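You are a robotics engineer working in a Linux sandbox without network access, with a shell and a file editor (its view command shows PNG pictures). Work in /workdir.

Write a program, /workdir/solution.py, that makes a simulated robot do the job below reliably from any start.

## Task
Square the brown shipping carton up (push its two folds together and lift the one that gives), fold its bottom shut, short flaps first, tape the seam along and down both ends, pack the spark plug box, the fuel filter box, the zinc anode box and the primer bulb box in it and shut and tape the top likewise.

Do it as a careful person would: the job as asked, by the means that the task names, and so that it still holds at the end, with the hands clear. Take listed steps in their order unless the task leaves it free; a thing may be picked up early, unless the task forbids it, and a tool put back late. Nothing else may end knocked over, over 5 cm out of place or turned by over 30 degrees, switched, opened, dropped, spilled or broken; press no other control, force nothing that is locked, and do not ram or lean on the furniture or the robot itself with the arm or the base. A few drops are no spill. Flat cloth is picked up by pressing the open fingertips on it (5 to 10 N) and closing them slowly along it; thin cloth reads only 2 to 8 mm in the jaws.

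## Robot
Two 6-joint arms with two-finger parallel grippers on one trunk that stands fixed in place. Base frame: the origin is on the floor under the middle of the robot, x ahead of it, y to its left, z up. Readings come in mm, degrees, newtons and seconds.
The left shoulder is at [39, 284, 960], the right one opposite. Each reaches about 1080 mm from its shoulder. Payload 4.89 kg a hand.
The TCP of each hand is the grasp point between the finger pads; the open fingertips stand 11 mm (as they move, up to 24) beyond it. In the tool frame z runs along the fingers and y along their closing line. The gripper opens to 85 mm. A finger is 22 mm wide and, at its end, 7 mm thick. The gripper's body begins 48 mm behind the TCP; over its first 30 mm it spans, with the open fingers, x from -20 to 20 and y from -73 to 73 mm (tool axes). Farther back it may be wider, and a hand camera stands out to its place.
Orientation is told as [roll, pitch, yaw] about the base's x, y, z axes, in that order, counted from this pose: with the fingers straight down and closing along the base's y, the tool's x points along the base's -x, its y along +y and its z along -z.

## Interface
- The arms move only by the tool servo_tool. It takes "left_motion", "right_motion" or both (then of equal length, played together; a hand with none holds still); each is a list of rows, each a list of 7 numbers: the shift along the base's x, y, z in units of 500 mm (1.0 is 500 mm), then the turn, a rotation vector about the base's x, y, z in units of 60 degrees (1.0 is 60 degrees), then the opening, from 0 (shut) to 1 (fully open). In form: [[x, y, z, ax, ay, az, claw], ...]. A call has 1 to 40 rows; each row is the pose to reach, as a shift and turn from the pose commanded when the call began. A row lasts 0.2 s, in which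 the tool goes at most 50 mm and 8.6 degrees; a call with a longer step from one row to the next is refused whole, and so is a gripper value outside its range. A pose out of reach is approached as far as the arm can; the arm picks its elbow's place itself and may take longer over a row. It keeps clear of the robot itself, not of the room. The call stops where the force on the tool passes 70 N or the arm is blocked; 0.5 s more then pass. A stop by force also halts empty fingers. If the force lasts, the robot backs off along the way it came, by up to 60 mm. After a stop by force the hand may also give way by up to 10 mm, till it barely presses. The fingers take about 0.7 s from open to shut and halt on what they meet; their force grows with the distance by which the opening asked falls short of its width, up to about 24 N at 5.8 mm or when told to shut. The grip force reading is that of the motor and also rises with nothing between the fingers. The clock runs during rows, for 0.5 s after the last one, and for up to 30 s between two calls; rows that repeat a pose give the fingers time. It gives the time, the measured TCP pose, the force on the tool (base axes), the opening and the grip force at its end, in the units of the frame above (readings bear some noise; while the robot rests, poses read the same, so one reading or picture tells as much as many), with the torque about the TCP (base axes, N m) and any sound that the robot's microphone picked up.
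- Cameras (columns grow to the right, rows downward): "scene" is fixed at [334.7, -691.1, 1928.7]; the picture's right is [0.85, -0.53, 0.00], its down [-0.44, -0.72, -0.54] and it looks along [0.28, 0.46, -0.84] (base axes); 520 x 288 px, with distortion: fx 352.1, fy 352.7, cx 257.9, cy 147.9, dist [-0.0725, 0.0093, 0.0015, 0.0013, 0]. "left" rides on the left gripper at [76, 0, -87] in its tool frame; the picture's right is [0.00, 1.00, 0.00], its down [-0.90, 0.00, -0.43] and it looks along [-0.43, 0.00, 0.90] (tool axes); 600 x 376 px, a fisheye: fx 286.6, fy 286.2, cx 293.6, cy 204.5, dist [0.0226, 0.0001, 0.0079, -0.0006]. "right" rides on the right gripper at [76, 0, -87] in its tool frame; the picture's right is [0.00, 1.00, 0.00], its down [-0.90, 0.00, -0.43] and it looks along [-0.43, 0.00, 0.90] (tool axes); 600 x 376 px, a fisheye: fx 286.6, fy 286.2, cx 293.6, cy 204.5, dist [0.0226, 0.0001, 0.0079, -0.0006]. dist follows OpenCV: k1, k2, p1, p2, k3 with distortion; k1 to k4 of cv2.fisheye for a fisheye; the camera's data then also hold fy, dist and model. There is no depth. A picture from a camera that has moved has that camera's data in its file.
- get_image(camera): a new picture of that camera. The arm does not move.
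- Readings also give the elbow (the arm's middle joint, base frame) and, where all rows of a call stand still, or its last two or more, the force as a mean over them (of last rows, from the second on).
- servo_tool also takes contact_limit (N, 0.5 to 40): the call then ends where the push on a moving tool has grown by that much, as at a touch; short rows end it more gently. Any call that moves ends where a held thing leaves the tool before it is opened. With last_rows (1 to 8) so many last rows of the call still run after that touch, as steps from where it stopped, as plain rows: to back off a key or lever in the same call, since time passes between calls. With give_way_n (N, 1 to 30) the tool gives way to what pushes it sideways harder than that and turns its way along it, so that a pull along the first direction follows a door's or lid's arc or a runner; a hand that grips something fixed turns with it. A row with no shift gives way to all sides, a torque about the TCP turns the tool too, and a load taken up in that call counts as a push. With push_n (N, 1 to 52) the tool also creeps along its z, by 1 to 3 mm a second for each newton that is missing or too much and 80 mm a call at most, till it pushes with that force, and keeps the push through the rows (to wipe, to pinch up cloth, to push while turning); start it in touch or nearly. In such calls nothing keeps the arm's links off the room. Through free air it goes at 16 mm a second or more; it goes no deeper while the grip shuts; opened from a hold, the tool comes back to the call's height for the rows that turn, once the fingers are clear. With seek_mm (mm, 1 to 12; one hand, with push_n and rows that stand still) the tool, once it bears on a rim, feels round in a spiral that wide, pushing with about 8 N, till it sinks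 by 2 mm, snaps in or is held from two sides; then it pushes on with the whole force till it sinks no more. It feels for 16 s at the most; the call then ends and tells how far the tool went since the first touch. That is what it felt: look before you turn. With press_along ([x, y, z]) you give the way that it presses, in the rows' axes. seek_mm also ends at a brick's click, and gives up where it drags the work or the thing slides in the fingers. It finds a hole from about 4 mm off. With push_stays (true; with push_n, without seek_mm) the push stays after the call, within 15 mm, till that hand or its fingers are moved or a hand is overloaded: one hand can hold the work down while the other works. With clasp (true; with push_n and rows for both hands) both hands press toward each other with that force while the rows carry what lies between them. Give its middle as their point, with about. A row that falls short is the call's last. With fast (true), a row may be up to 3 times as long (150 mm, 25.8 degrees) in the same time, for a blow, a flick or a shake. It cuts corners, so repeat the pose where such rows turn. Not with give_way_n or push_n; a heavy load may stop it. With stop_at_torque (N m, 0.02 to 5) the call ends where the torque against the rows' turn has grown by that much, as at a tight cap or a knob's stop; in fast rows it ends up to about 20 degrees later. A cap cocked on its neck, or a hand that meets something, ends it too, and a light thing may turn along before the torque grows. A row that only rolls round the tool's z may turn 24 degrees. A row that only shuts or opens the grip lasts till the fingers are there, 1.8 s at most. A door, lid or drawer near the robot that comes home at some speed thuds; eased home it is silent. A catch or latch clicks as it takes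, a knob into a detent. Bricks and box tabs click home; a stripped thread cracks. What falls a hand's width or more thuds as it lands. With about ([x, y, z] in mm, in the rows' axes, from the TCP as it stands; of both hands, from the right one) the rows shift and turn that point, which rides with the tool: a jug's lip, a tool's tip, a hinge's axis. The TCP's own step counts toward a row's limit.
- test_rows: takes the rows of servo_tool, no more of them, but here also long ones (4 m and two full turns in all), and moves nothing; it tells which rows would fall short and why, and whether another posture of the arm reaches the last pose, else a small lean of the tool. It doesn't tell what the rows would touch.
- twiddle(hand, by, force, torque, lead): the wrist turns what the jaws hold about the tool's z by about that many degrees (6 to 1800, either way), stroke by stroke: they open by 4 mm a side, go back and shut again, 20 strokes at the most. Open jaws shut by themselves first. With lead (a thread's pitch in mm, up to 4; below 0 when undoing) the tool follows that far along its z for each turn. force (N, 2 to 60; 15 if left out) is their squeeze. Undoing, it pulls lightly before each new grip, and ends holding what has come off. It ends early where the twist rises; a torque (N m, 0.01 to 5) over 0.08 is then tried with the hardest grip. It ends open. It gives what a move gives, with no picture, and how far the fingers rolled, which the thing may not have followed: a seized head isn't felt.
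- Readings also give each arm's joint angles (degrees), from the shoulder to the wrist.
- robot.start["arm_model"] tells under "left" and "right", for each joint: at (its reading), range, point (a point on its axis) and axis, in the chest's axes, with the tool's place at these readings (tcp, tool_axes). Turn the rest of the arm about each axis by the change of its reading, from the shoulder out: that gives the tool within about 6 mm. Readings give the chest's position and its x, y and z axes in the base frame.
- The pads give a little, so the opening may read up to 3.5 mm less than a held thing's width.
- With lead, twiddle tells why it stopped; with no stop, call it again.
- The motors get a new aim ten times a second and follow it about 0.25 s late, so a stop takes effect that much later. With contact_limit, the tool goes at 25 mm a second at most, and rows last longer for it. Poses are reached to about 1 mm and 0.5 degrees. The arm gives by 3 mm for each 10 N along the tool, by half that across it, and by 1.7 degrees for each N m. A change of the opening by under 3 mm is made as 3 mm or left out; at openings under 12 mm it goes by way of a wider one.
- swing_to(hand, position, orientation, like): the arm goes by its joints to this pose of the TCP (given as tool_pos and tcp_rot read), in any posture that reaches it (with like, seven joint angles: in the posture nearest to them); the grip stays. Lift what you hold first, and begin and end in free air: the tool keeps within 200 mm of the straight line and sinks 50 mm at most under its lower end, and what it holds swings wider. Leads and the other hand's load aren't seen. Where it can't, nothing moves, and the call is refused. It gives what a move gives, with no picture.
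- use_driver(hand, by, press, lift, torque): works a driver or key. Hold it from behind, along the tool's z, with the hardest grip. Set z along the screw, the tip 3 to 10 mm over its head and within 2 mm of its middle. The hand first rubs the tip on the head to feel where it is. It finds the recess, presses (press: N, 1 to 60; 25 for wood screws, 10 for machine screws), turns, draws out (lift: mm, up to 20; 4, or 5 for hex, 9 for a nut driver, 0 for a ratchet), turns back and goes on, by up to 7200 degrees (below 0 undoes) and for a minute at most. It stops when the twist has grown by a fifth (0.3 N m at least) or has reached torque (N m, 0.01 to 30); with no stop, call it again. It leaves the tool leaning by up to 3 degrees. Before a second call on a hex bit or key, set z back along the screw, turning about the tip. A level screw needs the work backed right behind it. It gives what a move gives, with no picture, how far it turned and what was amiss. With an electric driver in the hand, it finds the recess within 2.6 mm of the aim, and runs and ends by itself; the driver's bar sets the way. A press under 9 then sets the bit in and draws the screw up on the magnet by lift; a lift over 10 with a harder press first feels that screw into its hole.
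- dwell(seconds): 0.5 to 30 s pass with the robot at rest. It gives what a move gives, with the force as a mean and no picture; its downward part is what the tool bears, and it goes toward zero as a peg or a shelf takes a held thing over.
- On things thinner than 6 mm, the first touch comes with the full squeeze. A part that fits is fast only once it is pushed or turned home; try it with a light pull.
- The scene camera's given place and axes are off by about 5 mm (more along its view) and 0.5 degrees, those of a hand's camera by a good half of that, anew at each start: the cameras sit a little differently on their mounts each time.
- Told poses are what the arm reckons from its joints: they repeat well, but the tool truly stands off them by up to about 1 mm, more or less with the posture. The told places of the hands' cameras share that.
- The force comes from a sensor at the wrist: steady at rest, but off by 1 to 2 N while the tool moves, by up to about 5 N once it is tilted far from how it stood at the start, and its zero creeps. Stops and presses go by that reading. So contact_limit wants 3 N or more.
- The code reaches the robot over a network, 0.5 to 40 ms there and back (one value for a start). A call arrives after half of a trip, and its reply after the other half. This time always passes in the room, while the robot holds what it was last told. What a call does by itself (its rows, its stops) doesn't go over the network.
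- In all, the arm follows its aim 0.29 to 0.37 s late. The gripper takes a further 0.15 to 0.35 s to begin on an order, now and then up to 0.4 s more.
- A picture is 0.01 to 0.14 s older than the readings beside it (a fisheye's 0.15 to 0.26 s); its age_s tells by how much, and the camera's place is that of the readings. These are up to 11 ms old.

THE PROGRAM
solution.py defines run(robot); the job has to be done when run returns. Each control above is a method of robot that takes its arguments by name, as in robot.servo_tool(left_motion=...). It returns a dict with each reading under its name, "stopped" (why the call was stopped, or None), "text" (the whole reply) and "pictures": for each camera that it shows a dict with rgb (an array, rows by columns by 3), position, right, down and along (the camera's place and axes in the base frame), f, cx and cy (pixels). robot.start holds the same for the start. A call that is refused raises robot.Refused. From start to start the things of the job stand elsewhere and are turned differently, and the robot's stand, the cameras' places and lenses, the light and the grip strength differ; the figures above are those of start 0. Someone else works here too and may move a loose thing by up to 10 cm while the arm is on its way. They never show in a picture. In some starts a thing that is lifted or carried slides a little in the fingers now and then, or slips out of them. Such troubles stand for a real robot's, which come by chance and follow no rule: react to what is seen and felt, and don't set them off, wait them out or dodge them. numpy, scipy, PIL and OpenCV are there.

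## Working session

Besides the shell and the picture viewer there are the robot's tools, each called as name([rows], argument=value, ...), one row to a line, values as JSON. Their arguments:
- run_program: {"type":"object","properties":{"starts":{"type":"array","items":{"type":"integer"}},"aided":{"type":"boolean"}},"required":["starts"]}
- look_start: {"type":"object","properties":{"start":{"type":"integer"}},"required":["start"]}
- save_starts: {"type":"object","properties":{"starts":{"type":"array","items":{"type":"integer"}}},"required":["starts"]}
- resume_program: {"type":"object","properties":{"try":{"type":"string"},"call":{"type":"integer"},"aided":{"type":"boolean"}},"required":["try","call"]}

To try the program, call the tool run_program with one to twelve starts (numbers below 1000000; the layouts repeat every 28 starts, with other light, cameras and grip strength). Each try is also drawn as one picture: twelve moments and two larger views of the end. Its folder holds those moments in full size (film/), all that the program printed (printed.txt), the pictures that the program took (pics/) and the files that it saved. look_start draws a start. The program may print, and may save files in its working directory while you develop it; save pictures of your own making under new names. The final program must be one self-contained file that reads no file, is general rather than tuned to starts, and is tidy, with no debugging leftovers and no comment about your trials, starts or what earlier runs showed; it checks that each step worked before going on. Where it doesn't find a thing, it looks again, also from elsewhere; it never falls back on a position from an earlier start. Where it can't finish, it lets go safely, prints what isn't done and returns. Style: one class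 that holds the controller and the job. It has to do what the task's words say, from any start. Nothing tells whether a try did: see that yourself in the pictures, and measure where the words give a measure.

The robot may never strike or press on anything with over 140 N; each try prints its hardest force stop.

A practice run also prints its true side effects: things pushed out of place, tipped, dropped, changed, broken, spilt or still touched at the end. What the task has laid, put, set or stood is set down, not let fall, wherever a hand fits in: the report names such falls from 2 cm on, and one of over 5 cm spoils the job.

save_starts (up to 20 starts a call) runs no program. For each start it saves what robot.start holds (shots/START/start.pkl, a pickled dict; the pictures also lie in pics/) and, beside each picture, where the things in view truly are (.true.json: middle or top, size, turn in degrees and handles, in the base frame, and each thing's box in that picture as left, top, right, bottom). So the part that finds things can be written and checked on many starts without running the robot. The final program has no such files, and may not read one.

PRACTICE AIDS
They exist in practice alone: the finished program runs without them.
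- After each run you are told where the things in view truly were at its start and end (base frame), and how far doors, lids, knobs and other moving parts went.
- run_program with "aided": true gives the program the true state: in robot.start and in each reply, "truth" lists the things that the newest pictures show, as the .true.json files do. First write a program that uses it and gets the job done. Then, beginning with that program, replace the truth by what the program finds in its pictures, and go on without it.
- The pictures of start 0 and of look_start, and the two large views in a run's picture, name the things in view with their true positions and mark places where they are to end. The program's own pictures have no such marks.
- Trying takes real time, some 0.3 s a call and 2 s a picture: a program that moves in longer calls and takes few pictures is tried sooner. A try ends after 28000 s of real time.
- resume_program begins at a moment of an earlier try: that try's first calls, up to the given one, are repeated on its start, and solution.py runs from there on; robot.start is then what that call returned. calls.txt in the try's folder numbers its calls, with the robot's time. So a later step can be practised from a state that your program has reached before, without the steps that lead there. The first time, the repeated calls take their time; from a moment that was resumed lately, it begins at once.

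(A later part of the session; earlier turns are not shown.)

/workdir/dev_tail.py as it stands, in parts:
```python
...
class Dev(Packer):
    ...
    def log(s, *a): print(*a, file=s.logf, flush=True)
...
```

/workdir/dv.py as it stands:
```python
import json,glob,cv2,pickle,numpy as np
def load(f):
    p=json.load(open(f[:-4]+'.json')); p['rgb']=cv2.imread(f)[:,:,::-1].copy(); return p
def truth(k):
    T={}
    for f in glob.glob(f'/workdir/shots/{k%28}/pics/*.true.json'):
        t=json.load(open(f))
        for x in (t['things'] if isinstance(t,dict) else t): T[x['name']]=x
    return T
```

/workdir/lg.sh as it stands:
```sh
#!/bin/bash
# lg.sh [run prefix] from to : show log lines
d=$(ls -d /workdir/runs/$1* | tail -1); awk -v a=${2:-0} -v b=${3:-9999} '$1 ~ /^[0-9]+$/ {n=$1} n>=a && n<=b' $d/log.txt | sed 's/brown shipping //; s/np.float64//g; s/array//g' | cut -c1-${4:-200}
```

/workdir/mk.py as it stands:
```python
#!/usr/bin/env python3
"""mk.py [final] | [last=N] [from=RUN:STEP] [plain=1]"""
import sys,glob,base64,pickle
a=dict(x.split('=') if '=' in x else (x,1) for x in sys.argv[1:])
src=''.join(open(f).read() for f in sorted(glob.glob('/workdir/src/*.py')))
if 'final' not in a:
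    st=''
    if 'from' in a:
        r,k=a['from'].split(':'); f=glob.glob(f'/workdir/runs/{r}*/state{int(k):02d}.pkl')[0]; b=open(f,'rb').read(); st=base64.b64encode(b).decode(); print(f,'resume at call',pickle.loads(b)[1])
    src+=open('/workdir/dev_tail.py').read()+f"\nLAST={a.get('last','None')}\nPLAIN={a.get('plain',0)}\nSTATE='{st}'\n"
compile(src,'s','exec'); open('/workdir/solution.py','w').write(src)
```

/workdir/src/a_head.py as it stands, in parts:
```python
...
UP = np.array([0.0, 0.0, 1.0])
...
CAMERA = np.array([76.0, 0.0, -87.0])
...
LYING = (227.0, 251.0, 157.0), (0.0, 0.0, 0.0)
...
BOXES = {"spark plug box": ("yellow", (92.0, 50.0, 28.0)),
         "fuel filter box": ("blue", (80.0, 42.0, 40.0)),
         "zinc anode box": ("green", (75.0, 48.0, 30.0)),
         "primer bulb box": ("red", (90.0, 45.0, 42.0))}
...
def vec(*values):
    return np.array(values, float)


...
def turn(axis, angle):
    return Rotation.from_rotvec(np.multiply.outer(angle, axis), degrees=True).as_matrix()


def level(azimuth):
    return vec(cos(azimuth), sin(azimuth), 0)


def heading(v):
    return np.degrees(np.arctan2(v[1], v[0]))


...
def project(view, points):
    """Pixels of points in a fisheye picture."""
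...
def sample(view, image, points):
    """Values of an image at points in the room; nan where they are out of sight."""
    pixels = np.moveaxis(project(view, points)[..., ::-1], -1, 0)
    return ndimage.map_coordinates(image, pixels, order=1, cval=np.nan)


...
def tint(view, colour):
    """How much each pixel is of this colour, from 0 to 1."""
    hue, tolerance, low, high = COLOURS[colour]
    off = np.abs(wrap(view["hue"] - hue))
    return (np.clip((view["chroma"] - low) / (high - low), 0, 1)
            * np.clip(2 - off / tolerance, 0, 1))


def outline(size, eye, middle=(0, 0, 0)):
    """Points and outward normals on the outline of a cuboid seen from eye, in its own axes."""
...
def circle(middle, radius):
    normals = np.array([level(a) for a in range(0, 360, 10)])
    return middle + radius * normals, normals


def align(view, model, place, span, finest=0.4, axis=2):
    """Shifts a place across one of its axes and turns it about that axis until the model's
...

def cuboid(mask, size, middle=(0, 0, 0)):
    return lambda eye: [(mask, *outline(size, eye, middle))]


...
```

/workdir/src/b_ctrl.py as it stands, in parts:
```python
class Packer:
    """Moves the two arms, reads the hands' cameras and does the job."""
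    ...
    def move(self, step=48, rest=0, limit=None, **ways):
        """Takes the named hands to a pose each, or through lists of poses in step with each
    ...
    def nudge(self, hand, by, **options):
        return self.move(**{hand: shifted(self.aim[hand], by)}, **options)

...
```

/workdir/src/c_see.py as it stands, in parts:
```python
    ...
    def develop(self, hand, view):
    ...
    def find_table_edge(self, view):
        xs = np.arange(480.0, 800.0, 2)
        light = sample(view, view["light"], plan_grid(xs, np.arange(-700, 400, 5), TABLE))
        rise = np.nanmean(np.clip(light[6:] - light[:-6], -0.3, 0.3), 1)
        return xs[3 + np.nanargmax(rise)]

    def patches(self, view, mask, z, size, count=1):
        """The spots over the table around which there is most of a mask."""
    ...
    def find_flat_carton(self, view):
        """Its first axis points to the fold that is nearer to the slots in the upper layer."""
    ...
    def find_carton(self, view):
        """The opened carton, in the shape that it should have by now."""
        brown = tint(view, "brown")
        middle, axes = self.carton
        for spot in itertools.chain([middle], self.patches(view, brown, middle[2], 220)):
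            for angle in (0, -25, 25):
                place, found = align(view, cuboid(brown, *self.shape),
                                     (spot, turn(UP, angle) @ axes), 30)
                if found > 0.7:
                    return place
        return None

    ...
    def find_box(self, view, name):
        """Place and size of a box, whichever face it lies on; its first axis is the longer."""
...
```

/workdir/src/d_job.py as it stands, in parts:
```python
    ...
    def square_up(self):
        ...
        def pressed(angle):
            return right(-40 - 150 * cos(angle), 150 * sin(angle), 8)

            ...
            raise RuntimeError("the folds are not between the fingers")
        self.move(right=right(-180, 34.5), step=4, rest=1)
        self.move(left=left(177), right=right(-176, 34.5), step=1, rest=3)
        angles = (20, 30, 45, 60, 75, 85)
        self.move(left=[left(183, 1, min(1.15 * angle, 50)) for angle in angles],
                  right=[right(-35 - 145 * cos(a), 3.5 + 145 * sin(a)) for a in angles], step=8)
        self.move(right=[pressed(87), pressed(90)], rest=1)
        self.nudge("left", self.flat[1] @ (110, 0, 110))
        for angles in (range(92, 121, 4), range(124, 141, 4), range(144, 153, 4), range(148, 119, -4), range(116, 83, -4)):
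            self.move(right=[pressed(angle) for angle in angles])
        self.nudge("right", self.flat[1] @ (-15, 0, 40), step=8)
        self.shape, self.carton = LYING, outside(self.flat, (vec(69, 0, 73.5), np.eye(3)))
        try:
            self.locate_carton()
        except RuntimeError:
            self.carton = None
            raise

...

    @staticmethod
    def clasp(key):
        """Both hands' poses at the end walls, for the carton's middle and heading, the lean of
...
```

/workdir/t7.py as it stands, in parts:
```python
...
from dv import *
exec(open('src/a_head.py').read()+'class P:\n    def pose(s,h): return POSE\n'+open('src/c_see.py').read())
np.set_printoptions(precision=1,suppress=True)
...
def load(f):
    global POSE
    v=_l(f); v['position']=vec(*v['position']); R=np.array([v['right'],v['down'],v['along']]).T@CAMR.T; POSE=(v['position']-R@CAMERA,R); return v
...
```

```bash
cd /workdir; ./lg.sh 031 67 200 175 | sed 's/go:[0-9]*>//' | head -90
```

```text
67 t140 square_up:763 L 736,98,787 F 0.6,-0.5,0.1 g0 R 735,-312,791 F -0.9,-0.8,-0.7 g24 | 775,-45,742 -90.0 0 W2 B0,-,0,0 T0,-,-0,0  
68 t143 square_up:765>lower:357 L 736,98,764 F 0.4,-0.4,0.6 g0 R 735,-312,790 F -0.6,-0.4,-0.6 g24 | 775,-45,742 -90.0 0 W2 B0,-,0,0 T0,-,-0,0  STOP stopped in row 11 (left ha
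69 t146 square_up:765>lower:357 L 736,98,764 F 0.7,-0.6,0.6 g0 R 735,-312,769 F -0.7,-0.5,-0.3 g24 | 775,-45,742 -90.0 0 W2 B0,-,0,0 T0,-,-0,0  STOP stopped in row 11 (right h
70 t146 square_up:769 L 736,98,764 F 0.6,-0.4,0.1 g0 R 735,-312,775 F -0.4,-0.7,-1.6 g24 | 775,-45,742 -90.0 0 W2 B0,-,0,0 T0,-,-0,0  
71 t149 square_up:770 L 736,81,765 F 0.1,6.0,1.3 g0 R 736,-295,775 F -0.2,-7.3,-1.4 g25 | 775,-45,742 -90.0 0 W2 B0,-,0,0 T0,-,0,0  
72 t151 square_up:773 L 737,81,765 F 0.4,6.3,1.3 g0 R 735,-294,800 F -0.2,-6.4,-1.2 g25 | 775,-45,742 -90.0 0 W2 B0,-,0,0 T0,-,0,0  
73 t153 square_up:774 L 737,80,765 F 0.1,13.5,1.0 g0 R 736,-293,802 F -0.4,-13.0,-0.7 g26 | 775,-45,742 -90.0 0 W12 B0,-,0,0 T0,-,0,0  
74 t159 square_up:776 L 736,93,761 F 0.7,2.1,-0.9 g0 R 736,-160,916 F -0.9,-3.1,2.8 g26 | 775,-45,742 -90.0 0 W90 B0,-,0,0 T0,-,0,0  
75 t162 square_up:778 L 736,92,761 F 0.8,0.6,-1.2 g0 R 736,-145,920 F -0.2,-1.2,8.7 g16 | 775,-45,742 -90.0 0 W92 B0,-,0,0 T0,-,0,0  
76 t163 square_up:779 L 736,202,872 F 0.6,-1.8,0.0 g0 R 736,-144,918 F 0.9,-0.9,5.8 g24 | 775,-45,742 -90.0 0 W92 B0,-,0,0 T0,-,0,0  
77 t165 square_up:781 L 737,202,872 F 0.7,-1.7,0.2 g0 R 736,-69,895 F -0.3,-1.1,1.2 g24 | 775,-45,742 -90.0 0 W123 B0,-,0,0 T0,-,0,0  
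78 t168 square_up:781 L 736,202,872 F 1.0,-1.4,0.3 g0 R 738,-33,874 F -1.3,-10.0,24.2 g26 | 775,-45,742 -90.0 0 W135 B0,-,0,0 T0,-,0,0  
79 t169 square_up:781 L 736,202,872 F 0.7,-1.7,0.6 g0 R 741,-20,875 F -1.4,-2.0,7.4 g23 | 775,-45,742 -90.0 0 W135 B0,-,0,0 T0,-,0,0  STOP stopped in row 3 (right hand
Traceback (most recent call last):
  File "solution.py", line 1131, in run
    for name, step in s.steps(): step()
                                 ~~~~^^
  File "solution.py", line 1120, in go
    s.log('--', name); step()
                       ~~~~^^
  File "solution.py", line 781, in square_up
    self.move(right=[pressed(angle) for angle in angles])
    ~~~~~~~~~^^^^^^^^^^^^^^^^^^^^^^^^^^^^^^^^^^^^^^^^^^^^
  File "solution.py", line 316, in move
    raise RuntimeError(stop)
RuntimeError: stopped in row 3 (right hand): the force on the tool passed its limit at 75 N (the readings are from after the stop); the commanded pose is now the measured one
```

```bash
cd /workdir && python3 - <<'E'
s=open('src/d_job.py').read()
old=s[s.index("        for angles in (range(92, 121, 4)"):s.index("        self.nudge(\"right\", self.flat[1] @ (-15, 0, 40)")]
new='''        self.move(right=[pressed(angle) for angle in range(92, 132, 3)], rest=2)
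        self.move(right=[pressed(angle) for angle in range(128, 79, -4)])
'''
s=s.replace(old,new)
open('src/d_job.py','w').write(s)
E
./mk.py from=029:2 last=6
```

```text
/workdir/runs/029_start20/state02.pkl resume at call 49
```

resume_program(try="029_start20", call=49, aided=true)

```text
start 20: the program ran to its end; ended at 185 s after 39 calls; force stops 0; side effects: none; picture: runs/032_start20/film.png
truly, at the start (base frame, mm): brown shipping carton middle [775.0, -45.0, 742.0], turned -90.0 degrees; spark plug box middle [653.0, 298.0, 754.0], turned 78.0 degrees; brown shipping carton inside top [730.0, -45.0, 818.0], turned -90.0 degrees; fuel filter box middle [782.0, 233.0, 760.0], turned -82.0 degrees; zinc anode box middle [946.0, 152.0, 755.0], turned -36.0 degrees; primer bulb box middle [643.0, 135.0, 761.0], turned 31.0 degrees; brown shipping carton back bottom flap middle [686.0, -195.0, 751.0], turned to 0.0 degrees (shut 90.0, open 0.0); brown shipping carton back wall middle [775.0, -195.0, 751.0], turned to 178.0 degrees (shut 90.0, open 0.0); brown shipping carton front bottom flap middle [686.0, -45.0, 742.0], turned to 0.0 degrees (shut 90.0, open 0.0); brown shipping carton left bottom flap middle [690.0, -10.0, 748.0], turned to 0.0 degrees (shut 90.0, open 0.0); brown shipping carton back top flap middle [864.0, -195.0, 751.0], turned to 0.0 degrees (shut 90.0, open 0.0); brown shipping carton left wall middle [775.0, -10.0, 748.0], turned to 2.0 degrees (shut 90.0, open 0.0); red tape gun middle [794.0, -456.0, 769.0], turned 10.0 degrees; brown shipping carton front top flap middle [864.0, -45.0, 742.0], turned to 0.0 degrees (shut 90.0, open 0.0); brown shipping carton left top flap middle [860.0, -10.0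, 748.0], turned to 0.0 degrees (shut 90.0, open 0.0)
truly, at the end (base frame, mm): spark plug box middle [649.0, 300.0, 754.0], turned -180.0 degrees; brown shipping carton inside top [687.0, -42.0, 818.0], turned -90.0 degrees; fuel filter box middle [834.0, 230.0, 760.0], turned -90.0 degrees; zinc anode box middle [923.0, 308.0, 755.0], turned -36.0 degrees; primer bulb box middle [633.0, 390.0, 761.0], turned 180.0 degrees; brown shipping carton back wall middle [732.0, -84.0, 890.0], turned to 106.0 degrees (shut 90.0, open 0.0); brown shipping carton back top flap middle [820.0, -84.0, 890.0], turned to 0.0 degrees (shut 90.0, open 0.0); brown shipping carton back bottom flap middle [643.0, -83.0, 889.0], turned to 0.5 degrees (shut 90.0, open 0.0); brown shipping carton right wall middle [731.0, -175.0, 815.0], turned to 74.0 degrees (shut 90.0, open 0.0); brown shipping carton right top flap middle [816.0, -175.0, 815.0], turned to -0.0 degrees (shut 90.0, open 0.0); brown shipping carton left wall middle [732.0, 49.0, 816.0], turned to 74.0 degrees (shut 90.0, open 0.0); brown shipping carton left top flap middle [817.0, 48.0, 816.0], turned to 0.4 degrees (shut 90.0, open 0.0); brown shipping carton right bottom flap middle [646.0, -175.0, 815.0], turned to -0.1 degrees (shut 90.0, open 0.0); brown shipping carton left bottom flap middle [647.0, 49.0, 816.0], turned to 0.0 degrees (shut 90.0, open 0.0); brown shipping carton front top flap middle [821.0, -43.0, 742.0], turned to 0.1 degrees (shut 90.0, open 0.0)
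truly, parts that move: brown shipping carton back bottom flap turns from 90 (shut) to 0 (open) degrees: 0 at the start, 0 to 0.6 on the way, 0.5 at the end; brown shipping carton back wall turns from 90 (shut) to 0 (open) degrees: 178 at the start, 47.1 to 178 on the way, 106 at the end; brown shipping carton front bottom flap turns from 90 (shut) to 0 (open) degrees: 0 at the start, 0 to 0.1 on the way, 0.1 at the end; brown shipping carton left bottom flap turns from 90 (shut) to 0 (open) degrees: 0 at the start, 0 to 0 on the way, 0 at the end; brown shipping carton back top flap turns from 90 (shut) to 0 (open) degrees: 0 at the start, 0 to 0 on the way, 0 at the end; brown shipping carton left wall turns from 90 (shut) to 0 (open) degrees: 2 at the start, 2 to 132.9 on the way, 74 at the end; brown shipping carton front top flap turns from 90 (shut) to 0 (open) degrees: 0 at the start, -0.1 to 0.1 on the way, 0.1 at the end; brown shipping carton left top flap turns from 90 (shut) to 0 (open) degrees: 0 at the start, 0 to 0.4 on the way, 0.4 at the end
FAILED RuntimeError('the carton is not to be seen') call 88
calls 88 t 184.6 732,-43,742 -90.0 0 W74 B0,-0,0,0 T0,-0,0,0
```

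```bash
cd /workdir; ./lg.sh 032 76 200 175 | sed 's/go:[0-9]*>//' | head -90
```

```text
76 t165 square_up:780 L 737,202,871 F 0.9,-1.5,0.3 g0 R 736,-46,879 F -0.4,1.1,2.3 g22 | 775,-45,742 -90.0 0 W133 B0,-,0,0 T0,-,0,0  
77 t169 square_up:781 L 737,202,872 F 0.9,-1.6,0.3 g0 R 735,-173,916 F -2.0,-0.7,7.8 g23 | 775,-45,742 -90.0 0 W80 B0,-,0,0 T0,-,0,0  
78 t171 square_up:782 L 737,202,871 F 0.9,-1.5,0.3 g0 R 736,-186,952 F -0.5,0.2,-0.5 g22 | 775,-45,742 -90.0 0 W74 B0,-,0,0 T0,-,0,0  
79 t174 locate_carton:791>travel:372 L 627,400,1184 F 0.6,0.7,-0.7 g85 R 653,-45,1184 F -0.7,0.3,-0.7 g85 | 775,-45,742 -90.0 0 W74 B0,-,0,0 T0,-,0,0  
80 PIC ['right'] locate_carton:793>search:534
   carton None expected [736.  -44.8 818.5] 732,-43,742 -90.0 0 W74 B0,-0,0,0 T0,-0,0,0
81 t176 search:533>travel:372 L 628,400,1184 F 0.7,0.4,-0.5 g85 R 685,29,1184 F -0.9,0.2,0.1 g85 | 732,-43,742 -90.0 0 W74 B0,-0,0,0 T0,-0,0,0  
82 PIC ['right'] locate_carton:793>search:534
   carton None expected [736.  -44.8 818.5] 732,-43,742 -90.0 0 W74 B0,-0,0,0 T0,-0,0,0
83 t179 search:533>travel:372 L 628,400,1184 F 0.4,0.6,-0.2 g85 R 753,-175,1184 F -0.8,0.1,-0.3 g85 | 732,-43,742 -90.0 0 W74 B0,-0,0,0 T0,-0,0,0  
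84 PIC ['right'] locate_carton:793>search:534
   carton None expected [736.  -44.8 818.5] 732,-43,742 -90.0 0 W74 B0,-0,0,0 T0,-0,0,0
85 t182 search:533>travel:372 L 627,400,1184 F 0.2,0.3,-0.3 g85 R 553,-45,1184 F -0.6,0.2,-0.1 g85 | 732,-43,742 -90.0 0 W74 B0,-0,0,0 T0,-0,0,0  
86 PIC ['right'] locate_carton:793>search:534
   carton None expected [736.  -44.8 818.5] 732,-43,742 -90.0 0 W74 B0,-0,0,0 T0,-0,0,0
87 t185 search:533>travel:372 L 628,400,1184 F 0.5,0.5,-0.5 g85 R 759,-80,1184 F -1.1,-0.1,-0.6 g85 | 732,-43,742 -90.0 0 W74 B0,-0,0,0 T0,-0,0,0  
88 PIC ['right'] locate_carton:793>search:534
   carton None expected [736.  -44.8 818.5] 732,-43,742 -90.0 0 W74 B0,-0,0,0 T0,-0,0,0
Traceback (most recent call last):
  File "solution.py", line 1131, in run
    for name, step in s.steps(): step()
                                 ~~~~^^
  File "solution.py", line 1120, in go
    s.log('--', name); step()
                       ~~~~^^
  File "solution.py", line 785, in square_up
    self.locate_carton()
    ~~~~~~~~~~~~~~~~~~^^
  File "solution.py", line 793, in locate_carton
    self.carton = self.search("right", "carton", self.find_carton, self.carton[0])
                  ~~~~~~~~~~~^^^^^^^^^^^^^^^^^^^^^^^^^^^^^^^^^^^^^^^^^^^^^^^^^^^^^
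  File "solution.py", line 537, in search
    raise RuntimeError(f"the {name} is not to be seen")
RuntimeError: the carton is not to be seen
```

```bash
cd /workdir && python3 - <<'E'
s=open('src/d_job.py').read()
s=s.replace("range(92, 132, 3)","range(92, 135, 3)").replace("vec(69, 0, 73.5)","vec(50, 0, 73.5)")
open('src/d_job.py','w').write(s)
s=open('src/a_head.py').read()
s=s.replace('''def cuboid(mask, size, middle=(0, 0, 0)):
    return lambda eye: [(mask, *outline(size, eye, middle))]''','''def cuboid(mask, size, middle=(0, 0, 0), skew=0):
    """The model of a cuboid; with a skew, its top lies back along its first axis."""
    def edges(eye):
        points, normals = outline(size, eye + (skew * eye[2], 0, 0), middle)
        return [(mask, points - points[:, 2:] * (skew, 0, 0), normals)]
    return edges''')
open('src/a_head.py','w').write(s)
s=open('src/c_see.py').read()
old=s[s.index("        for spot in itertools.chain([middle]"):s.index("    @staticmethod\n    def whole_box")]
new='''        skews = (0.24, 0.12, 0.36) if self.shape == LYING else (0,)
        for spot in itertools.chain([middle], self.patches(view, brown, middle[2], 220)):
            for angle in (0, -25, 25):
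                place, found = max((align(view, cuboid(brown, *self.shape, skew),
                                          (spot, turn(UP, angle) @ axes), 30) for skew in skews),
                                   key=lambda fit: fit[1])
                if found > 0.7:
                    return place
        return None

'''
s=s.replace(old,new)
open('src/c_see.py','w').write(s)
E
cat > off.py <<'E'
"""offline helper: from off import *; s,v,T=view('032',80)"""
import glob,pickle,numpy as np
exec(''.join(open(f).read() for f in sorted(glob.glob('/workdir/src/*.py'))))
np.set_printoptions(precision=1,suppress=True,linewidth=200)
def view(run,n):
    v,pose,held,carton,shape,gun,edge,white,aside,T=pickle.load(open(glob.glob(f'/workdir/runs/{run}*/v{n:03d}.pkl')[0],'rb'))[:10]
    s=Packer.__new__(Packer); s.pose=lambda h:pose; s.held,s.carton,s.shape,s.gun,s.edge,s.white,s.aside=held,carton,shape,gun,edge,white,aside
    hand='left' if np.any([abs(0)]) else None
    line=[l for l in open(glob.glob(f'/workdir/runs/{run}*/log.txt')[0]) if l.startswith(f'{n} PIC')][0]
    return s,s.develop('left' if "'left'" in line else 'right',v),T
def draw(v,model,place,k=2,img=None):
    im=cv2.resize((v['rgb'] if img is None else np.dstack([img*255]*3).astype(np.uint8))[:,:,::-1],None,fx=k,fy=k,interpolation=cv2.INTER_CUBIC)
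    for m,p,n in model((v['position']-place[0])@place[1]):
        for q in project(v,place[0]+p@place[1].T): cv2.circle(im,(int((q[0]+.5)*k),int((q[1]+.5)*k)),1,(0,255,0),-1)
    return im
E
python3 - <<'E'
from off import *
for n in (80,82,84,86,88):
    s,v,T=view('032',n); b=tint(v,'brown')
    print(n,[ (p[0],round(heading(p[1][:,0]),1),round(f,2)) for p,f in (align(v,cuboid(b,*LYING,k),s.carton,30) for k in (.12,.24,.36))])
E
./mk.py from=029:2 last=6
```

```text
80 [(array([736.2, -66.2, 818.5]), np.float64(90.5), np.float64(0.68)), (array([737.1, -58.7, 818.5]), np.float64(89.9), np.float64(0.67)), (array([737.7, -69.1, 818.5]), np.float64(90.6), np.float64(0.59))]
82 [(array([736.6, -63. , 818.5]), np.float64(90.0), np.float64(0.55)), (array([736.4, -61.6, 818.5]), np.float64(89.7), np.float64(0.56)), (array([737. , -69.9, 818.5]), np.float64(90.1), np.float64(0.6))]
84 [(array([733.2, -71.3, 818.5]), np.float64(89.2), np.float64(0.62)), (array([733. , -71.1, 818.5]), np.float64(89.1), np.float64(0.63)), (array([733.2, -61.7, 818.5]), np.float64(89.1), np.float64(0.63))]
86 [(array([728.2, -69. , 818.5]), np.float64(87.3), np.float64(0.61)), (array([736.8, -59.8, 818.5]), np.float64(88.3), np.float64(0.69)), (array([739.7, -69.5, 818.5]), np.float64(90.7), np.float64(0.58))]
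88 [(array([732.4, -67.1, 818.5]), np.float64(89.4), np.float64(0.67)), (array([732.6, -57.8, 818.5]), np.float64(89.4), np.float64(0.67)), (array([732.7, -67.7, 818.5]), np.float64(89.1), np.float64(0.6))]
/workdir/runs/029_start20/state02.pkl resume at call 49
```

resume_program(try="029_start20", call=49, aided=true)

```text
start 20: the program ran to its end; ended at 275 s after 80 calls; force stops 0; side effects: kit carton back bottom is still touched; kit carton front bottom is still touched; picture: runs/033_start20/film.png
truly, at the start (base frame, mm): brown shipping carton middle [775.0, -45.0, 742.0], turned -90.0 degrees; spark plug box middle [653.0, 298.0, 754.0], turned 78.0 degrees; brown shipping carton inside top [730.0, -45.0, 818.0], turned -90.0 degrees; fuel filter box middle [782.0, 233.0, 760.0], turned -82.0 degrees; zinc anode box middle [946.0, 152.0, 755.0], turned -36.0 degrees; primer bulb box middle [643.0, 135.0, 761.0], turned 31.0 degrees; brown shipping carton back bottom flap middle [686.0, -195.0, 751.0], turned to 0.0 degrees (shut 90.0, open 0.0); brown shipping carton back wall middle [775.0, -195.0, 751.0], turned to 178.0 degrees (shut 90.0, open 0.0); brown shipping carton front bottom flap middle [686.0, -45.0, 742.0], turned to 0.0 degrees (shut 90.0, open 0.0); brown shipping carton left bottom flap middle [690.0, -10.0, 748.0], turned to 0.0 degrees (shut 90.0, open 0.0); brown shipping carton back top flap middle [864.0, -195.0, 751.0], turned to 0.0 degrees (shut 90.0, open 0.0); brown shipping carton left wall middle [775.0, -10.0, 748.0], turned to 2.0 degrees (shut 90.0, open 0.0); red tape gun middle [794.0, -456.0, 769.0], turned 10.0 degrees; brown shipping carton front top flap middle [864.0, -45.0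, 742.0], turned to 0.0 degrees (shut 90.0, open 0.0); brown shipping carton left top flap middle [860.0, -10.0, 748.0], turned to 0.0 degrees (shut 90.0, open 0.0)
truly, at the end (base frame, mm): brown shipping carton middle [677.0, -192.0, 866.0], turned -58.0 degrees; spark plug box middle [649.0, 300.0, 754.0], turned -180.0 degrees; brown shipping carton inside top [742.0, -151.0, 911.0], turned -58.0 degrees; fuel filter box middle [834.0, 230.0, 760.0], turned -90.0 degrees; zinc anode box middle [923.0, 308.0, 755.0], turned -36.0 degrees; primer bulb box middle [633.0, 390.0, 761.0], turned 180.0 degrees; brown shipping carton left bottom flap middle [702.0, -85.0, 913.0], turned to 89.7 degrees (shut 90.0, open 0.0); brown shipping carton front bottom flap middle [709.0, -172.0, 917.0], turned to 90.0 degrees (shut 90.0, open 0.0); brown shipping carton back bottom flap middle [771.0, -125.0, 917.0], turned to 90.0 degrees (shut 90.0, open 0.0); brown shipping carton left wall middle [681.0, -54.0, 866.0], turned to 92.2 degrees (shut 90.0, open 0.0); brown shipping carton back wall middle [804.0, -105.0, 866.0], turned to 87.8 degrees (shut 90.0, open 0.0); brown shipping carton right bottom flap middle [778.0, -212.0, 913.0], turned to 89.7 degrees (shut 90.0, open 0.0); brown shipping carton left top flap middle [681.0, -54.0, 781.0], turned to 0.3 degrees (shut 90.0, open 0.0); brown shipping carton front top flap middle [677.0, -192.0, 778.0], turned to -0.3 degrees (shut 90.0, open 0.0); brown shipping carton right wall middle [800.0, -243.0, 866.0], turned to 92.2 degrees (shut 90.0, open 0.0); brown shipping carton back top flap middle [802.0, -106.0, 778.0], turned to 2.3 degrees (shut 90.0, open 0.0)
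truly, parts that move: brown shipping carton back bottom flap turns from 90 (shut) to 0 (open) degrees: 0 at the start, -0.3 to 90 on the way, 90 at the end; brown shipping carton back wall turns from 90 (shut) to 0 (open) degrees: 178 at the start, 45 to 178 on the way, 87.8 at the end; brown shipping carton front bottom flap turns from 90 (shut) to 0 (open) degrees: 0 at the start, 0 to 90 on the way, 90 at the end; brown shipping carton left bottom flap turns from 90 (shut) to 0 (open) degrees: 0 at the start, 0 to 94.2 on the way, 89.7 at the end; brown shipping carton back top flap turns from 90 (shut) to 0 (open) degrees: 0 at the start, -1.2 to 2.8 on the way, 2.3 at the end; brown shipping carton left wall turns from 90 (shut) to 0 (open) degrees: 2 at the start, 2 to 135 on the way, 92.2 at the end; brown shipping carton front top flap turns from 90 (shut) to 0 (open) degrees: 0 at the start, -0.4 to 0.8 on the way, -0.3 at the end; brown shipping carton left top flap turns from 90 (shut) to 0 (open) degrees: 0 at the start, 0 to 0.4 on the way, 0.3 at the end
calls 129 t 275.0 677,-192,866 -58.0 90 W92 B90,90,90,90 T0,-0,-0,2
```

```bash
cd /workdir; ./lg.sh 033 76 200 175 | sed 's/go:[0-9]*>//' | head -70
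```

```text
76 t163 square_up:785 L 734,202,872 F 0.9,-1.6,0.2 g0 R 736,-144,918 F 0.6,-1.8,6.2 g23 | 775,-45,742 -90.0 0 W91 B0,-,0,0 T0,-,0,0  
77 t167 square_up:786 L 734,202,872 F 1.0,-1.6,0.4 g0 R 735,-41,874 F -1.4,-2.9,5.3 g23 | 775,-45,742 -90.0 0 W135 B0,-,0,0 T0,-,0,0  
78 t170 square_up:787 L 734,202,872 F 1.1,-1.7,0.5 g0 R 736,-171,916 F -2.9,-1.4,8.1 g23 | 775,-45,742 -90.0 0 W81 B0,-,0,0 T0,-,0,0  
79 t172 square_up:788 L 734,202,871 F 1.1,-1.6,0.4 g0 R 736,-185,952 F -0.1,0.0,-0.5 g22 | 775,-45,742 -90.0 0 W77 B0,-,0,0 T0,-,0,0  
80 t175 locate_carton:797>travel:376 L 628,400,1185 F 0.7,0.1,-0.3 g85 R 652,-62,1184 F -0.7,0.3,-0.3 g85 | 775,-45,742 -90.0 0 W77 B0,-,0,0 T0,-,0,0  
81 PIC ['right'] locate_carton:799>search:540
   carton None expected [735.3 -63.  818.5] 775,-45,742 -90.0 0 W77 B0,-0,0,0 T0,-0,0,0
82 t179 search:539>travel:376 L 627,400,1185 F 0.7,0.5,-0.5 g85 R 693,19,1184 F -0.4,0.1,-0.2 g85 | 775,-45,742 -90.0 0 W77 B0,-0,0,0 T0,-0,0,0  
83 PIC ['right'] locate_carton:799>search:540
   carton (([735.5, -53.3, 818.5]), (89.8)) expected [735.3 -63.  818.5] 732,-42,742 -90.0 0 W77 B0,-0,0,0 T0,-0,0,0
== step 3 call 83 t 178.9
-- stand the carton bottom up
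84 t181 locate_carton:797>travel:376 L 627,400,1185 F 0.4,0.4,-0.7 g85 R 653,-53,1184 F -0.6,0.0,-0.7 g85 | 732,-42,742 -90.0 0 W77 B0,-0,0,0 T0,-0,0,0  
85 PIC ['right'] locate_carton:799>search:540
   carton None expected [735.5 -53.3 818.5] 732,-42,742 -90.0 0 W77 B0,-0,0,0 T0,-0,0,0
86 t185 search:539>travel:376 L 627,400,1185 F 0.3,0.5,-0.5 g85 R 689,24,1184 F -1.2,-0.1,-0.6 g85 | 732,-42,742 -90.0 0 W77 B0,-0,0,0 T0,-0,0,0  
87 PIC ['right'] locate_carton:799>search:540
   carton (([735.6, -52.5, 818.5]), (89.9)) expected [735.5 -53.3 818.5] 732,-42,742 -90.0 0 W77 B0,-0,0,0 T0,-0,0,0
88 t190 carry:830>travel:376 L 730,124,963 F 1.7,1.0,-0.4 g55 R 729,-229,963 F -1.6,-1.0,-2.9 g55 | 732,-42,742 -90.0 0 W77 B0,-0,0,0 T0,-0,0,0  
89 t191 carry:831 L 730,125,823 F 1.8,0.9,-0.4 g55 R 729,-230,823 F -1.3,-1.0,-3.0 g55 | 732,-42,742 -90.0 0 W77 B0,-0,0,0 T0,-0,0,0  
90 t193 carry:833>sweep:818 L 730,82,823 F 1.2,15.6,0.7 g56 R 730,-187,824 F -2.4,-14.7,-1.5 g56 | 732,-52,742 -90.0 0 W90 B0,-0,0,0 T0,-0,0,0  
91 t198 carry:837>sweep:818 L 723,-16,882 F -1.0,10.9,1.6 g56 R 728,-284,882 F 1.3,-15.3,-1.4 g56 | 643,-151,879 -89.0 90 W90 B0,-0,0,0 T0,-0,0,0  
92 t200 carry:840>lower:361 L 723,-15,868 F -1.2,-0.4,2.1 g55 R 728,-284,869 F 0.8,-4.1,-1.4 g56 | 643,-151,866 -89.0 90 W90 B0,-0,0,0 T0,-0,0,0  STOP stopped in row 8 (left h
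93 t204 carry:842>sweep:818 L 721,23,1008 F -1.1,-2.8,1.6 g55 R 728,-323,1008 F 0.8,-1.3,-1.4 g55 | 643,-151,866 -89.0 90 W90 B0,-0,0,0 T0,-0,0,0  
== step 4 call 93 t 203.8
-- turn the carton for taping
94 t207 locate_carton:797>travel:376 L 627,400,1185 F 0.9,0.4,-0.3 g85 R 638,-150,1185 F -0.9,0.3,-0.4 g85 | 643,-151,866 -89.0 90 W90 B0,-0,0,0 T0,-0,0,0  
95 PIC ['right'] locate_carton:799>search:540
   carton (([ 726.1, -149.6,  865.5]), (91.2)) expected [ 720.  -150.   865.5] 643,-151,866 -89.0 90 W90 B0,-0,0,0 T0,-0,0,0
96 t212 carry:830>travel:376 L 719,27,1012 F 1.7,0.0,0.2 g55 R 726,-327,1012 F -1.3,-0.5,-1.5 g55 | 643,-151,866 -89.0 90 W90 B0,-0,0,0 T0,-0,0,0  
97 t213 carry:831 L 719,27,873 F 1.4,-0.2,-0.1 g55 R 725,-326,873 F -1.8,-1.2,-1.3 g55 | 643,-151,866 -89.0 90 W90 B0,-0,0,0 T0,-0,0,0  
98 t216 carry:833>sweep:818 L 720,-16,872 F 1.0,16.6,-1.3 g56 R 725,-284,872 F -1.4,-16.9,-2.5 g56 | 643,-152,867 -89.0 90 W90 B0,-0,0,0 T0,-0,0,0  
99 t218 carry:837>sweep:818 L 660,-44,881 F -7.6,15.2,-2.4 g56 R 814,-263,884 F 9.0,-14.5,-1.7 g56 | 671,-199,877 -55.0 90 W90 B0,-0,0,0 T0,-0,0,0  
100 t220 carry:840>lower:361 L 660,-44,872 F 0.5,4.1,-0.6 g55 R 814,-264,873 F 1.5,-3.6,-2.0 g55 | 672,-199,867 -55.0 90 W90 B0,-0,0,0 T0,-0,0,0  STOP stopped in row 7 (left h
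101 t223 carry:842>sweep:818 L 638,-10,1012 F 2.3,1.8,-1.6 g55 R 836,-293,1012 F -0.1,-1.8,-1.8 g55 | 671,-198,866 -55.0 90 W90 B0,-0,0,0 T0,-0,0,0  
== step 5 call 101 t 223.2
-- fold the bottom shut
102 t228 locate_carton:797>travel:376 L 628,400,1185 F 0.2,-0.1,-0.7 g85 R 657,-149,1184 F -0.9,-0.2,-0.3 g85 | 671,-198,866 -55.0 90 W90 B0,-0,0,0 T0,-0,-0,0  
103 PIC ['right'] locate_carton:799>search:540
   carton (([ 738.7, -153.2,  865.5]), (125.6)) expected [ 740.  -150.   865.5] 671,-198,866 -55.0 90 W90 B0,-0,0,0 T0,-0,-0,0
104 t232 fold_shut:878>travel:376 L 653,-34,1044 F 1.2,0.5,-0.7 g43 R 786,-220,1037 F 0.1,-0.1,-0.5 g85 | 671,-198,866 -55.0 90 W90 B0,-0,0,0 T0,-0,-0,0  
105 t232 fold_shut:880 L 653,-34,980 F 1.2,0.5,0.0 g43 R 786,-219,972 F -0.3,-0.1,-0.2 g85 | 671,-198,866 -55.0 90 W90 B0,-0,0,0 T0,-0,-0,0  
106 t237 fold_shut:882 L 693,-90,943 F -0.1,2.7,4.0 g43 R 751,-170,931 F 0.2,-0.1,4.2 g85 | 671,-199,866 -55.0 90 W90 B85,82,0,0 T0,-0,-0,0  
107 t238 fold_shut:885 L 693,-90,942 F 1.0,1.6,3.1 g43 R 738,-153,932 F 1.0,-1.1,2.1 g85 | 671,-199,866 -55.0 90 W90 B86,84,0,0 T0,-0,-0,0  
108 t239 fold_shut:886 L 693,-90,940 F 1.4,0.8,0.0 g43 R 738,-152,922 F -0.1,-1.9,5.5 g86 | 671,-199,866 -55.0 90 W90 B93,93,0,0 T0,-0,-0,0  
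109 t241 fold_shut:888 L 716,10,1026 F 1.7,0.5,-0.6 g43 R 738,-152,921 F -0.7,-2.6,4.8 g86 | 671,-199,866 -55.0 90 W90 B94,94,0,0 T0,-0,-0,0  
110 t242 fold_shut:889 L 749,-36,974 F 1.5,0.7,-0.6 g43 R 738,-152,920 F -0.2,-1.0,4.9 g86 | 671,-199,866 -55.0 90 W90 B94,94,0,0 T0,-0,0,0  
111 t244 fold_shut:890>grip:357 L 749,-36,974 F -0.4,-1.3,-0.3 g4 R 738,-152,921 F 1.1,-0.1,4.2 g86 | 672,-197,866 -55.0 90 W91 B94,94,0,-0 T0,-0,0,1  
112 t247 fold_shut:893 L 715,-59,958 F 1.2,3.2,3.3 g4 R 738,-152,920 F -0.3,-1.0,3.9 g85 | 672,-197,866 -55.0 90 W90 B94,94,0,44 T0,-0,0,0  
113 t248 fold_shut:894 L 715,-59,958 F 1.8,3.4,2.9 g4 R 734,-156,1002 F -0.1,0.1,-0.5 g85 | 673,-197,866 -55.0 90 W90 B87,86,0,44 T0,-0,0,0  
114 t250 fold_shut:895 L 708,-65,946 F 2.1,3.9,2.6 g4 R 734,-156,1002 F 0.0,0.0,-0.6 g85 | 672,-197,866 -55.0 90 W90 B88,88,0,59 T0,-0,0,0  
115 t251 fold_shut:896 L 707,-65,946 F 1.6,2.4,2.2 g4 R 787,-142,999 F -0.6,-0.7,-0.1 g85 | 672,-197,866 -55.0 90 W90 B88,88,0,59 T0,-0,1,0  
116 t252 fold_shut:897 L 707,-65,946 F 1.7,3.1,2.5 g4 R 787,-142,954 F -0.3,0.3,-0.5 g85 | 672,-197,866 -55.0 90 W90 B88,88,0,59 T0,-0,1,0  
117 t254 fold_shut:898 L 644,-46,971 F 1.8,2.1,-1.8 g26 R 788,-142,957 F 1.3,0.1,3.5 g85 | 670,-199,866 -55.0 90 W90 B87,87,0,52 T0,-0,1,-1  
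118 t256 fold_shut:899 L 644,-47,971 F 1.5,2.4,-1.7 g26 R 780,-146,934 F -0.1,0.5,6.1 g86 | 671,-198,866 -55.0 90 W90 B89,89,0,83 T0,-0,1,-0  
119 t257 fold_shut:900>press:370 L 644,-47,971 F 1.6,2.3,-1.6 g26 R 781,-146,932 F -0.7,-0.1,6.4 g86 | 671,-198,866 -55.0 90 W90 B89,89,0,86 T0,-0,1,0  
120 t258 fold_shut:900>press:370 L 644,-47,971 F 1.7,2.4,-1.7 g26 R 781,-147,931 F -1.1,0.1,6.0 g86 | 671,-198,866 -55.0 90 W90 B90,90,0,88 T0,-0,1,0  
121 t259 fold_shut:900>press:370 L 644,-47,971 F 1.5,2.2,-1.7 g26 R 781,-146,929 F -0.9,-0.4,6.9 g86 | 671,-198,866 -55.0 90 W90 B90,90,0,90 T0,-0,1,0  
122 t260 fold_shut:900>press:370 L 644,-47,970 F 1.7,2.5,-1.6 g26 R 781,-146,929 F -0.9,-0.3,9.3 g86 | 671,-197,866 -55.0 90 W90 B90,90,0,90 T0,-0,1,0  
123 t263 fold_shut:902 L 647,-131,1046 F 0.9,0.5,-0.3 g50 R 781,-146,929 F -0.5,1.6,9.1 g86 | 672,-197,866 -55.0 90 W90 B90,90,0,90 T0,-0,1,1  
124 t268 fold_shut:904 L 696,-96,952 F 3.0,-1.7,7.4 g50 R 781,-146,929 F -0.6,-0.2,8.7 g86 | 678,-192,866 -58.0 90 W92 B90,90,76,90 T0,-0,1,3  
125 t270 fold_shut:905 L 697,-96,943 F 3.5,-1.3,6.6 g50 R 781,-146,929 F -1.1,-0.4,8.7 g86 | 677,-192,866 -58.0 90 W92 B90,90,88,90 T0,-0,1,3  
126 t271 fold_shut:906 L 696,-96,944 F 2.2,-1.6,8.2 g50 R 781,-147,1047 F -0.1,-0.3,-0.6 g85 | 677,-192,866 -58.0 90 W92 B90,90,87,88 T0,-0,-0,2  
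127 t273 fold_shut:907>press:370 L 697,-95,943 F 1.5,-0.6,9.4 g49 R 780,-147,1047 F 0.0,0.0,-0.6 g85 | 677,-192,866 -58.0 90 W92 B90,90,89,90 T0,-0,-0,2  
128 t274 fold_shut:907>press:370 L 697,-95,942 F 1.5,-1.2,10.7 g49 R 780,-147,1048 F 0.1,-0.4,-0.4 g85 | 677,-192,866 -58.0 90 W92 B90,90,90,90 T0,-0,-0,2  
129 t275 fold_shut:907>press:370 L 697,-95,942 F 2.1,-1.5,12.2 g49 R 780,-147,1048 F 0.1,-0.2,-0.7 g85 | 677,-192,866 -58.0 90 W92 B90,90,90,90 T0,-0,-0,2  
== step 6 call 129 t 275.0
```

```bash
cd /workdir && python3 - <<'E'
from off import *
s,v,T=view('033',95); p=s.pose(0)
m=lambda eye:[(None,*outline((22,7,36),eye,(0,sd*46,-7))) for sd in(1,-1)]
a=draw(v,m,p,3)[660:,300:1500]
s,v,T=view('033',81); b=tint(v,'brown'); pl=(vec(732,-59,818.5),turn(UP,90))
c=np.hstack([draw(v,cuboid(b,*LYING,.24),pl,1),draw(v,cuboid(b,*LYING,.24),pl,1,b)])
cv2.imwrite('v/t.png',np.vstack([a,c]))
E
```

```text
(no output)
```

View /workdir/v/t.png

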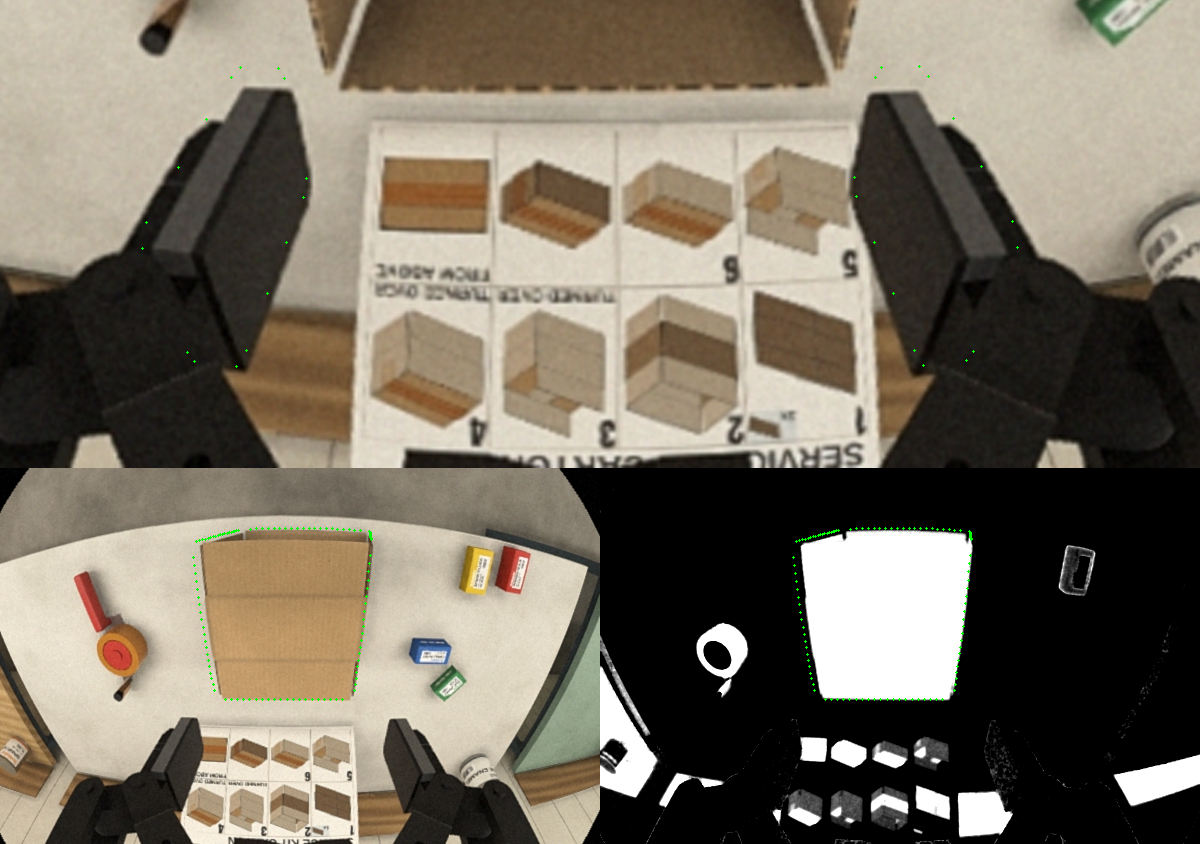

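```bash
cd /workdir && cat > t10.py <<'E'
from off import *
from dv import load,truth
CAMR=np.array([[0,1,0],[-.9026,0,-.4304],[-.4304,0,.9026]]).T
def ld(f):
    v=load(f); v['position']=vec(*v['position']); R=np.array([v['right'],v['down'],v['along']]).T@CAMR.T
    s=Packer.__new__(Packer); s.pose=lambda h:(v['position0']-R@CAMERA,R); v['position0']=v['position'].copy(); s.white={}; s.aside={'x':0}; s.gun=None
    return s,s.develop('x',v)
def fit(s,v):
    point,axes=s.pose(0); dark=np.clip((0.6-v['light'])/0.3,0,1)
    P=[];N=[]
    for sd in(1,-1):
        for a,b,n,k in(((11,44,11),(11,48.5,11),(.7,0,.7),12),((9,42.5,11),(-9,42.5,11),(0,-1,0),8),((-11,42.5,8),(-11,42.5,-12),(0,-1,0),8)):
            P.append(np.linspace(a,b,k)*(1,sd,1)); N.append(np.tile(vec(*n)*(1,sd,1),(k,1)))
    P=np.vstack(P);N=np.vstack(N); e=np.zeros(3); span=5
    tries=np.array(list(itertools.product((0,-.5,.5,-1,1),repeat=3)))
    while span>.1:
        w=max(span*.6,1.); d=vec(-1,-.5,.5,1)[:,None,None]*w
        q=sample(v,dark,point+((P+d*N)[None]+(e+tries*span)[:,None,None])@axes.T)
        sc=(q[:,:2].mean(1)-q[:,2:].mean(1)).mean(1); e=e+tries[sc.argmax()]*span; span*=.6
    return e,sc.max()
if __name__=='__main__':
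  E=[]
  for k in range(28):
    for h in('left','right'):
        s,v=ld(glob.glob(f'shots/{k}/pics/*{h}.png')[0]); e,q=fit(s,v); E.append([*e,q])
  E=np.array(E); print(np.median(E,0),E.std(0)); print(np.round(E[:,3],2))
  e0=np.median(E,0)[:3]
  for k in (1,4,5,9,10,13,23,24):
    T=truth(k); y={1:-67,4:-129,5:-84,9:-79,10:-120,13:-65,23:-9,24:-134}[k]+180; c=vec(*T['brown shipping carton back wall']['centre'])+75*level(y)
    for n in('003_right','002_left'):
        s,v=ld(f'runs/028_start{k}/pics/{n}.png'); s.edge=s.find_table_edge(v); e,q=fit(s,v); o=[]
        for cor in(0,1):
            v['position']=v['position0']-cor*s.pose(0)[1]@(e-e0)
            f=s.find_flat_carton(v); o.append((f[0]-c)[:2] if f else None)
            if 'left' in n: o.append(np.mean([(s.find_box(v,b)[0][0]-T[b]['centre'])[:2] for b in BOXES],0))
        print(k,n[4:],e-e0,'%.2f'%q,*o)
E
python3 t10.py
```

```text
[-1.5 -0.2 -2.2  0.6] [2.1 1.9 2.9 0. ]
[0.6 0.6 0.6 0.7 0.6 0.6 0.6 0.6 0.7 0.7 0.6 0.6 0.6 0.5 0.6 0.6 0.6 0.6 0.6 0.6 0.6 0.7 0.6 0.6 0.7 0.7 0.6 0.7 0.6 0.6 0.6 0.6 0.6 0.7 0.6 0.6 0.6 0.7 0.7 0.6 0.6 0.7 0.7 0.4 0.6 0.6 0.6 0.7 0.6
 0.7 0.7 0.7 0.6 0.7 0.7 0.6]
1 right [ 1.8 -2.1 -3.4] 0.66 [1. 2.] [1.9 2.9]
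1 left [ 3.5  3.  -3.7] 0.65 [-3.  -3.6] [-2.9  0.2] [-0.3 -4.8] [ 0.1 -2.8]
4 right [-3.7  2.2  1.6] 0.68 [2.5 4.2] [-1.3  1.5]
4 left [-0.2  1.1 -1.4] 0.69 [-0.1 -0.8] [-0.6  0.6] [-0.9 -0.9] [-1.2 -0.3]
5 right [-2.3  0.3  6.4] 0.61 [-1.6 -7.3] [-4.5 -1.1]
5 left [-5.   1.5  5. ] 0.64 [2.2 2.7] [3.3 1.9] [-2.5 -1.8] [-0.9 -0.2]
9 right [-1.3 -0.8 -0.4] 0.66 [ 4.  -5.3] [ 2.5 -4.4]
9 left [ 0.8 -1.8  1. ] 0.66 [-1.4 -3.7] [-3.4 -2.3] [ 0.  -2.7] [-2.2 -0.6]
10 right [-1.3 -0.5  3.8] 0.65 [4.7 2.3] [3.6 3. ]
10 left [-2.  -2.  -0.1] 0.64 [ 0.9 -2. ] [-0.2 -2. ] [-1.4 -0.1] [-2.3 -0.1]
13 right [-0.6  2.7  3.8] 0.63 [2.6 1.5] [ 2.6 -0.2]
13 left [1.7 3.  0.2] 0.55 [-5.6 -0.3] [-4.9  1.6] [-3.8 -3.8] [-3.  -1.4]
23 right [ 0.8 -0.3  2.6] 0.64 [ 2.8 -1.7] [ 4.2 -0.3]
23 left [-0.6 -1.4 -2.1] 0.65 [ 2.9 -2.1] [ 1.8 -0.6] [2.  0.4] [0.9 0.5]
24 right [-0.2  0.1  3.3] 0.61 [6.7 2.2] [6.5 1.8]
24 left [ 0.3 -0.8 -4.2] 0.69 [  6.9 -10.7] [ 3.7 -4.5] [ 5.8 -6.8] [ 2.6 -3.4]
```

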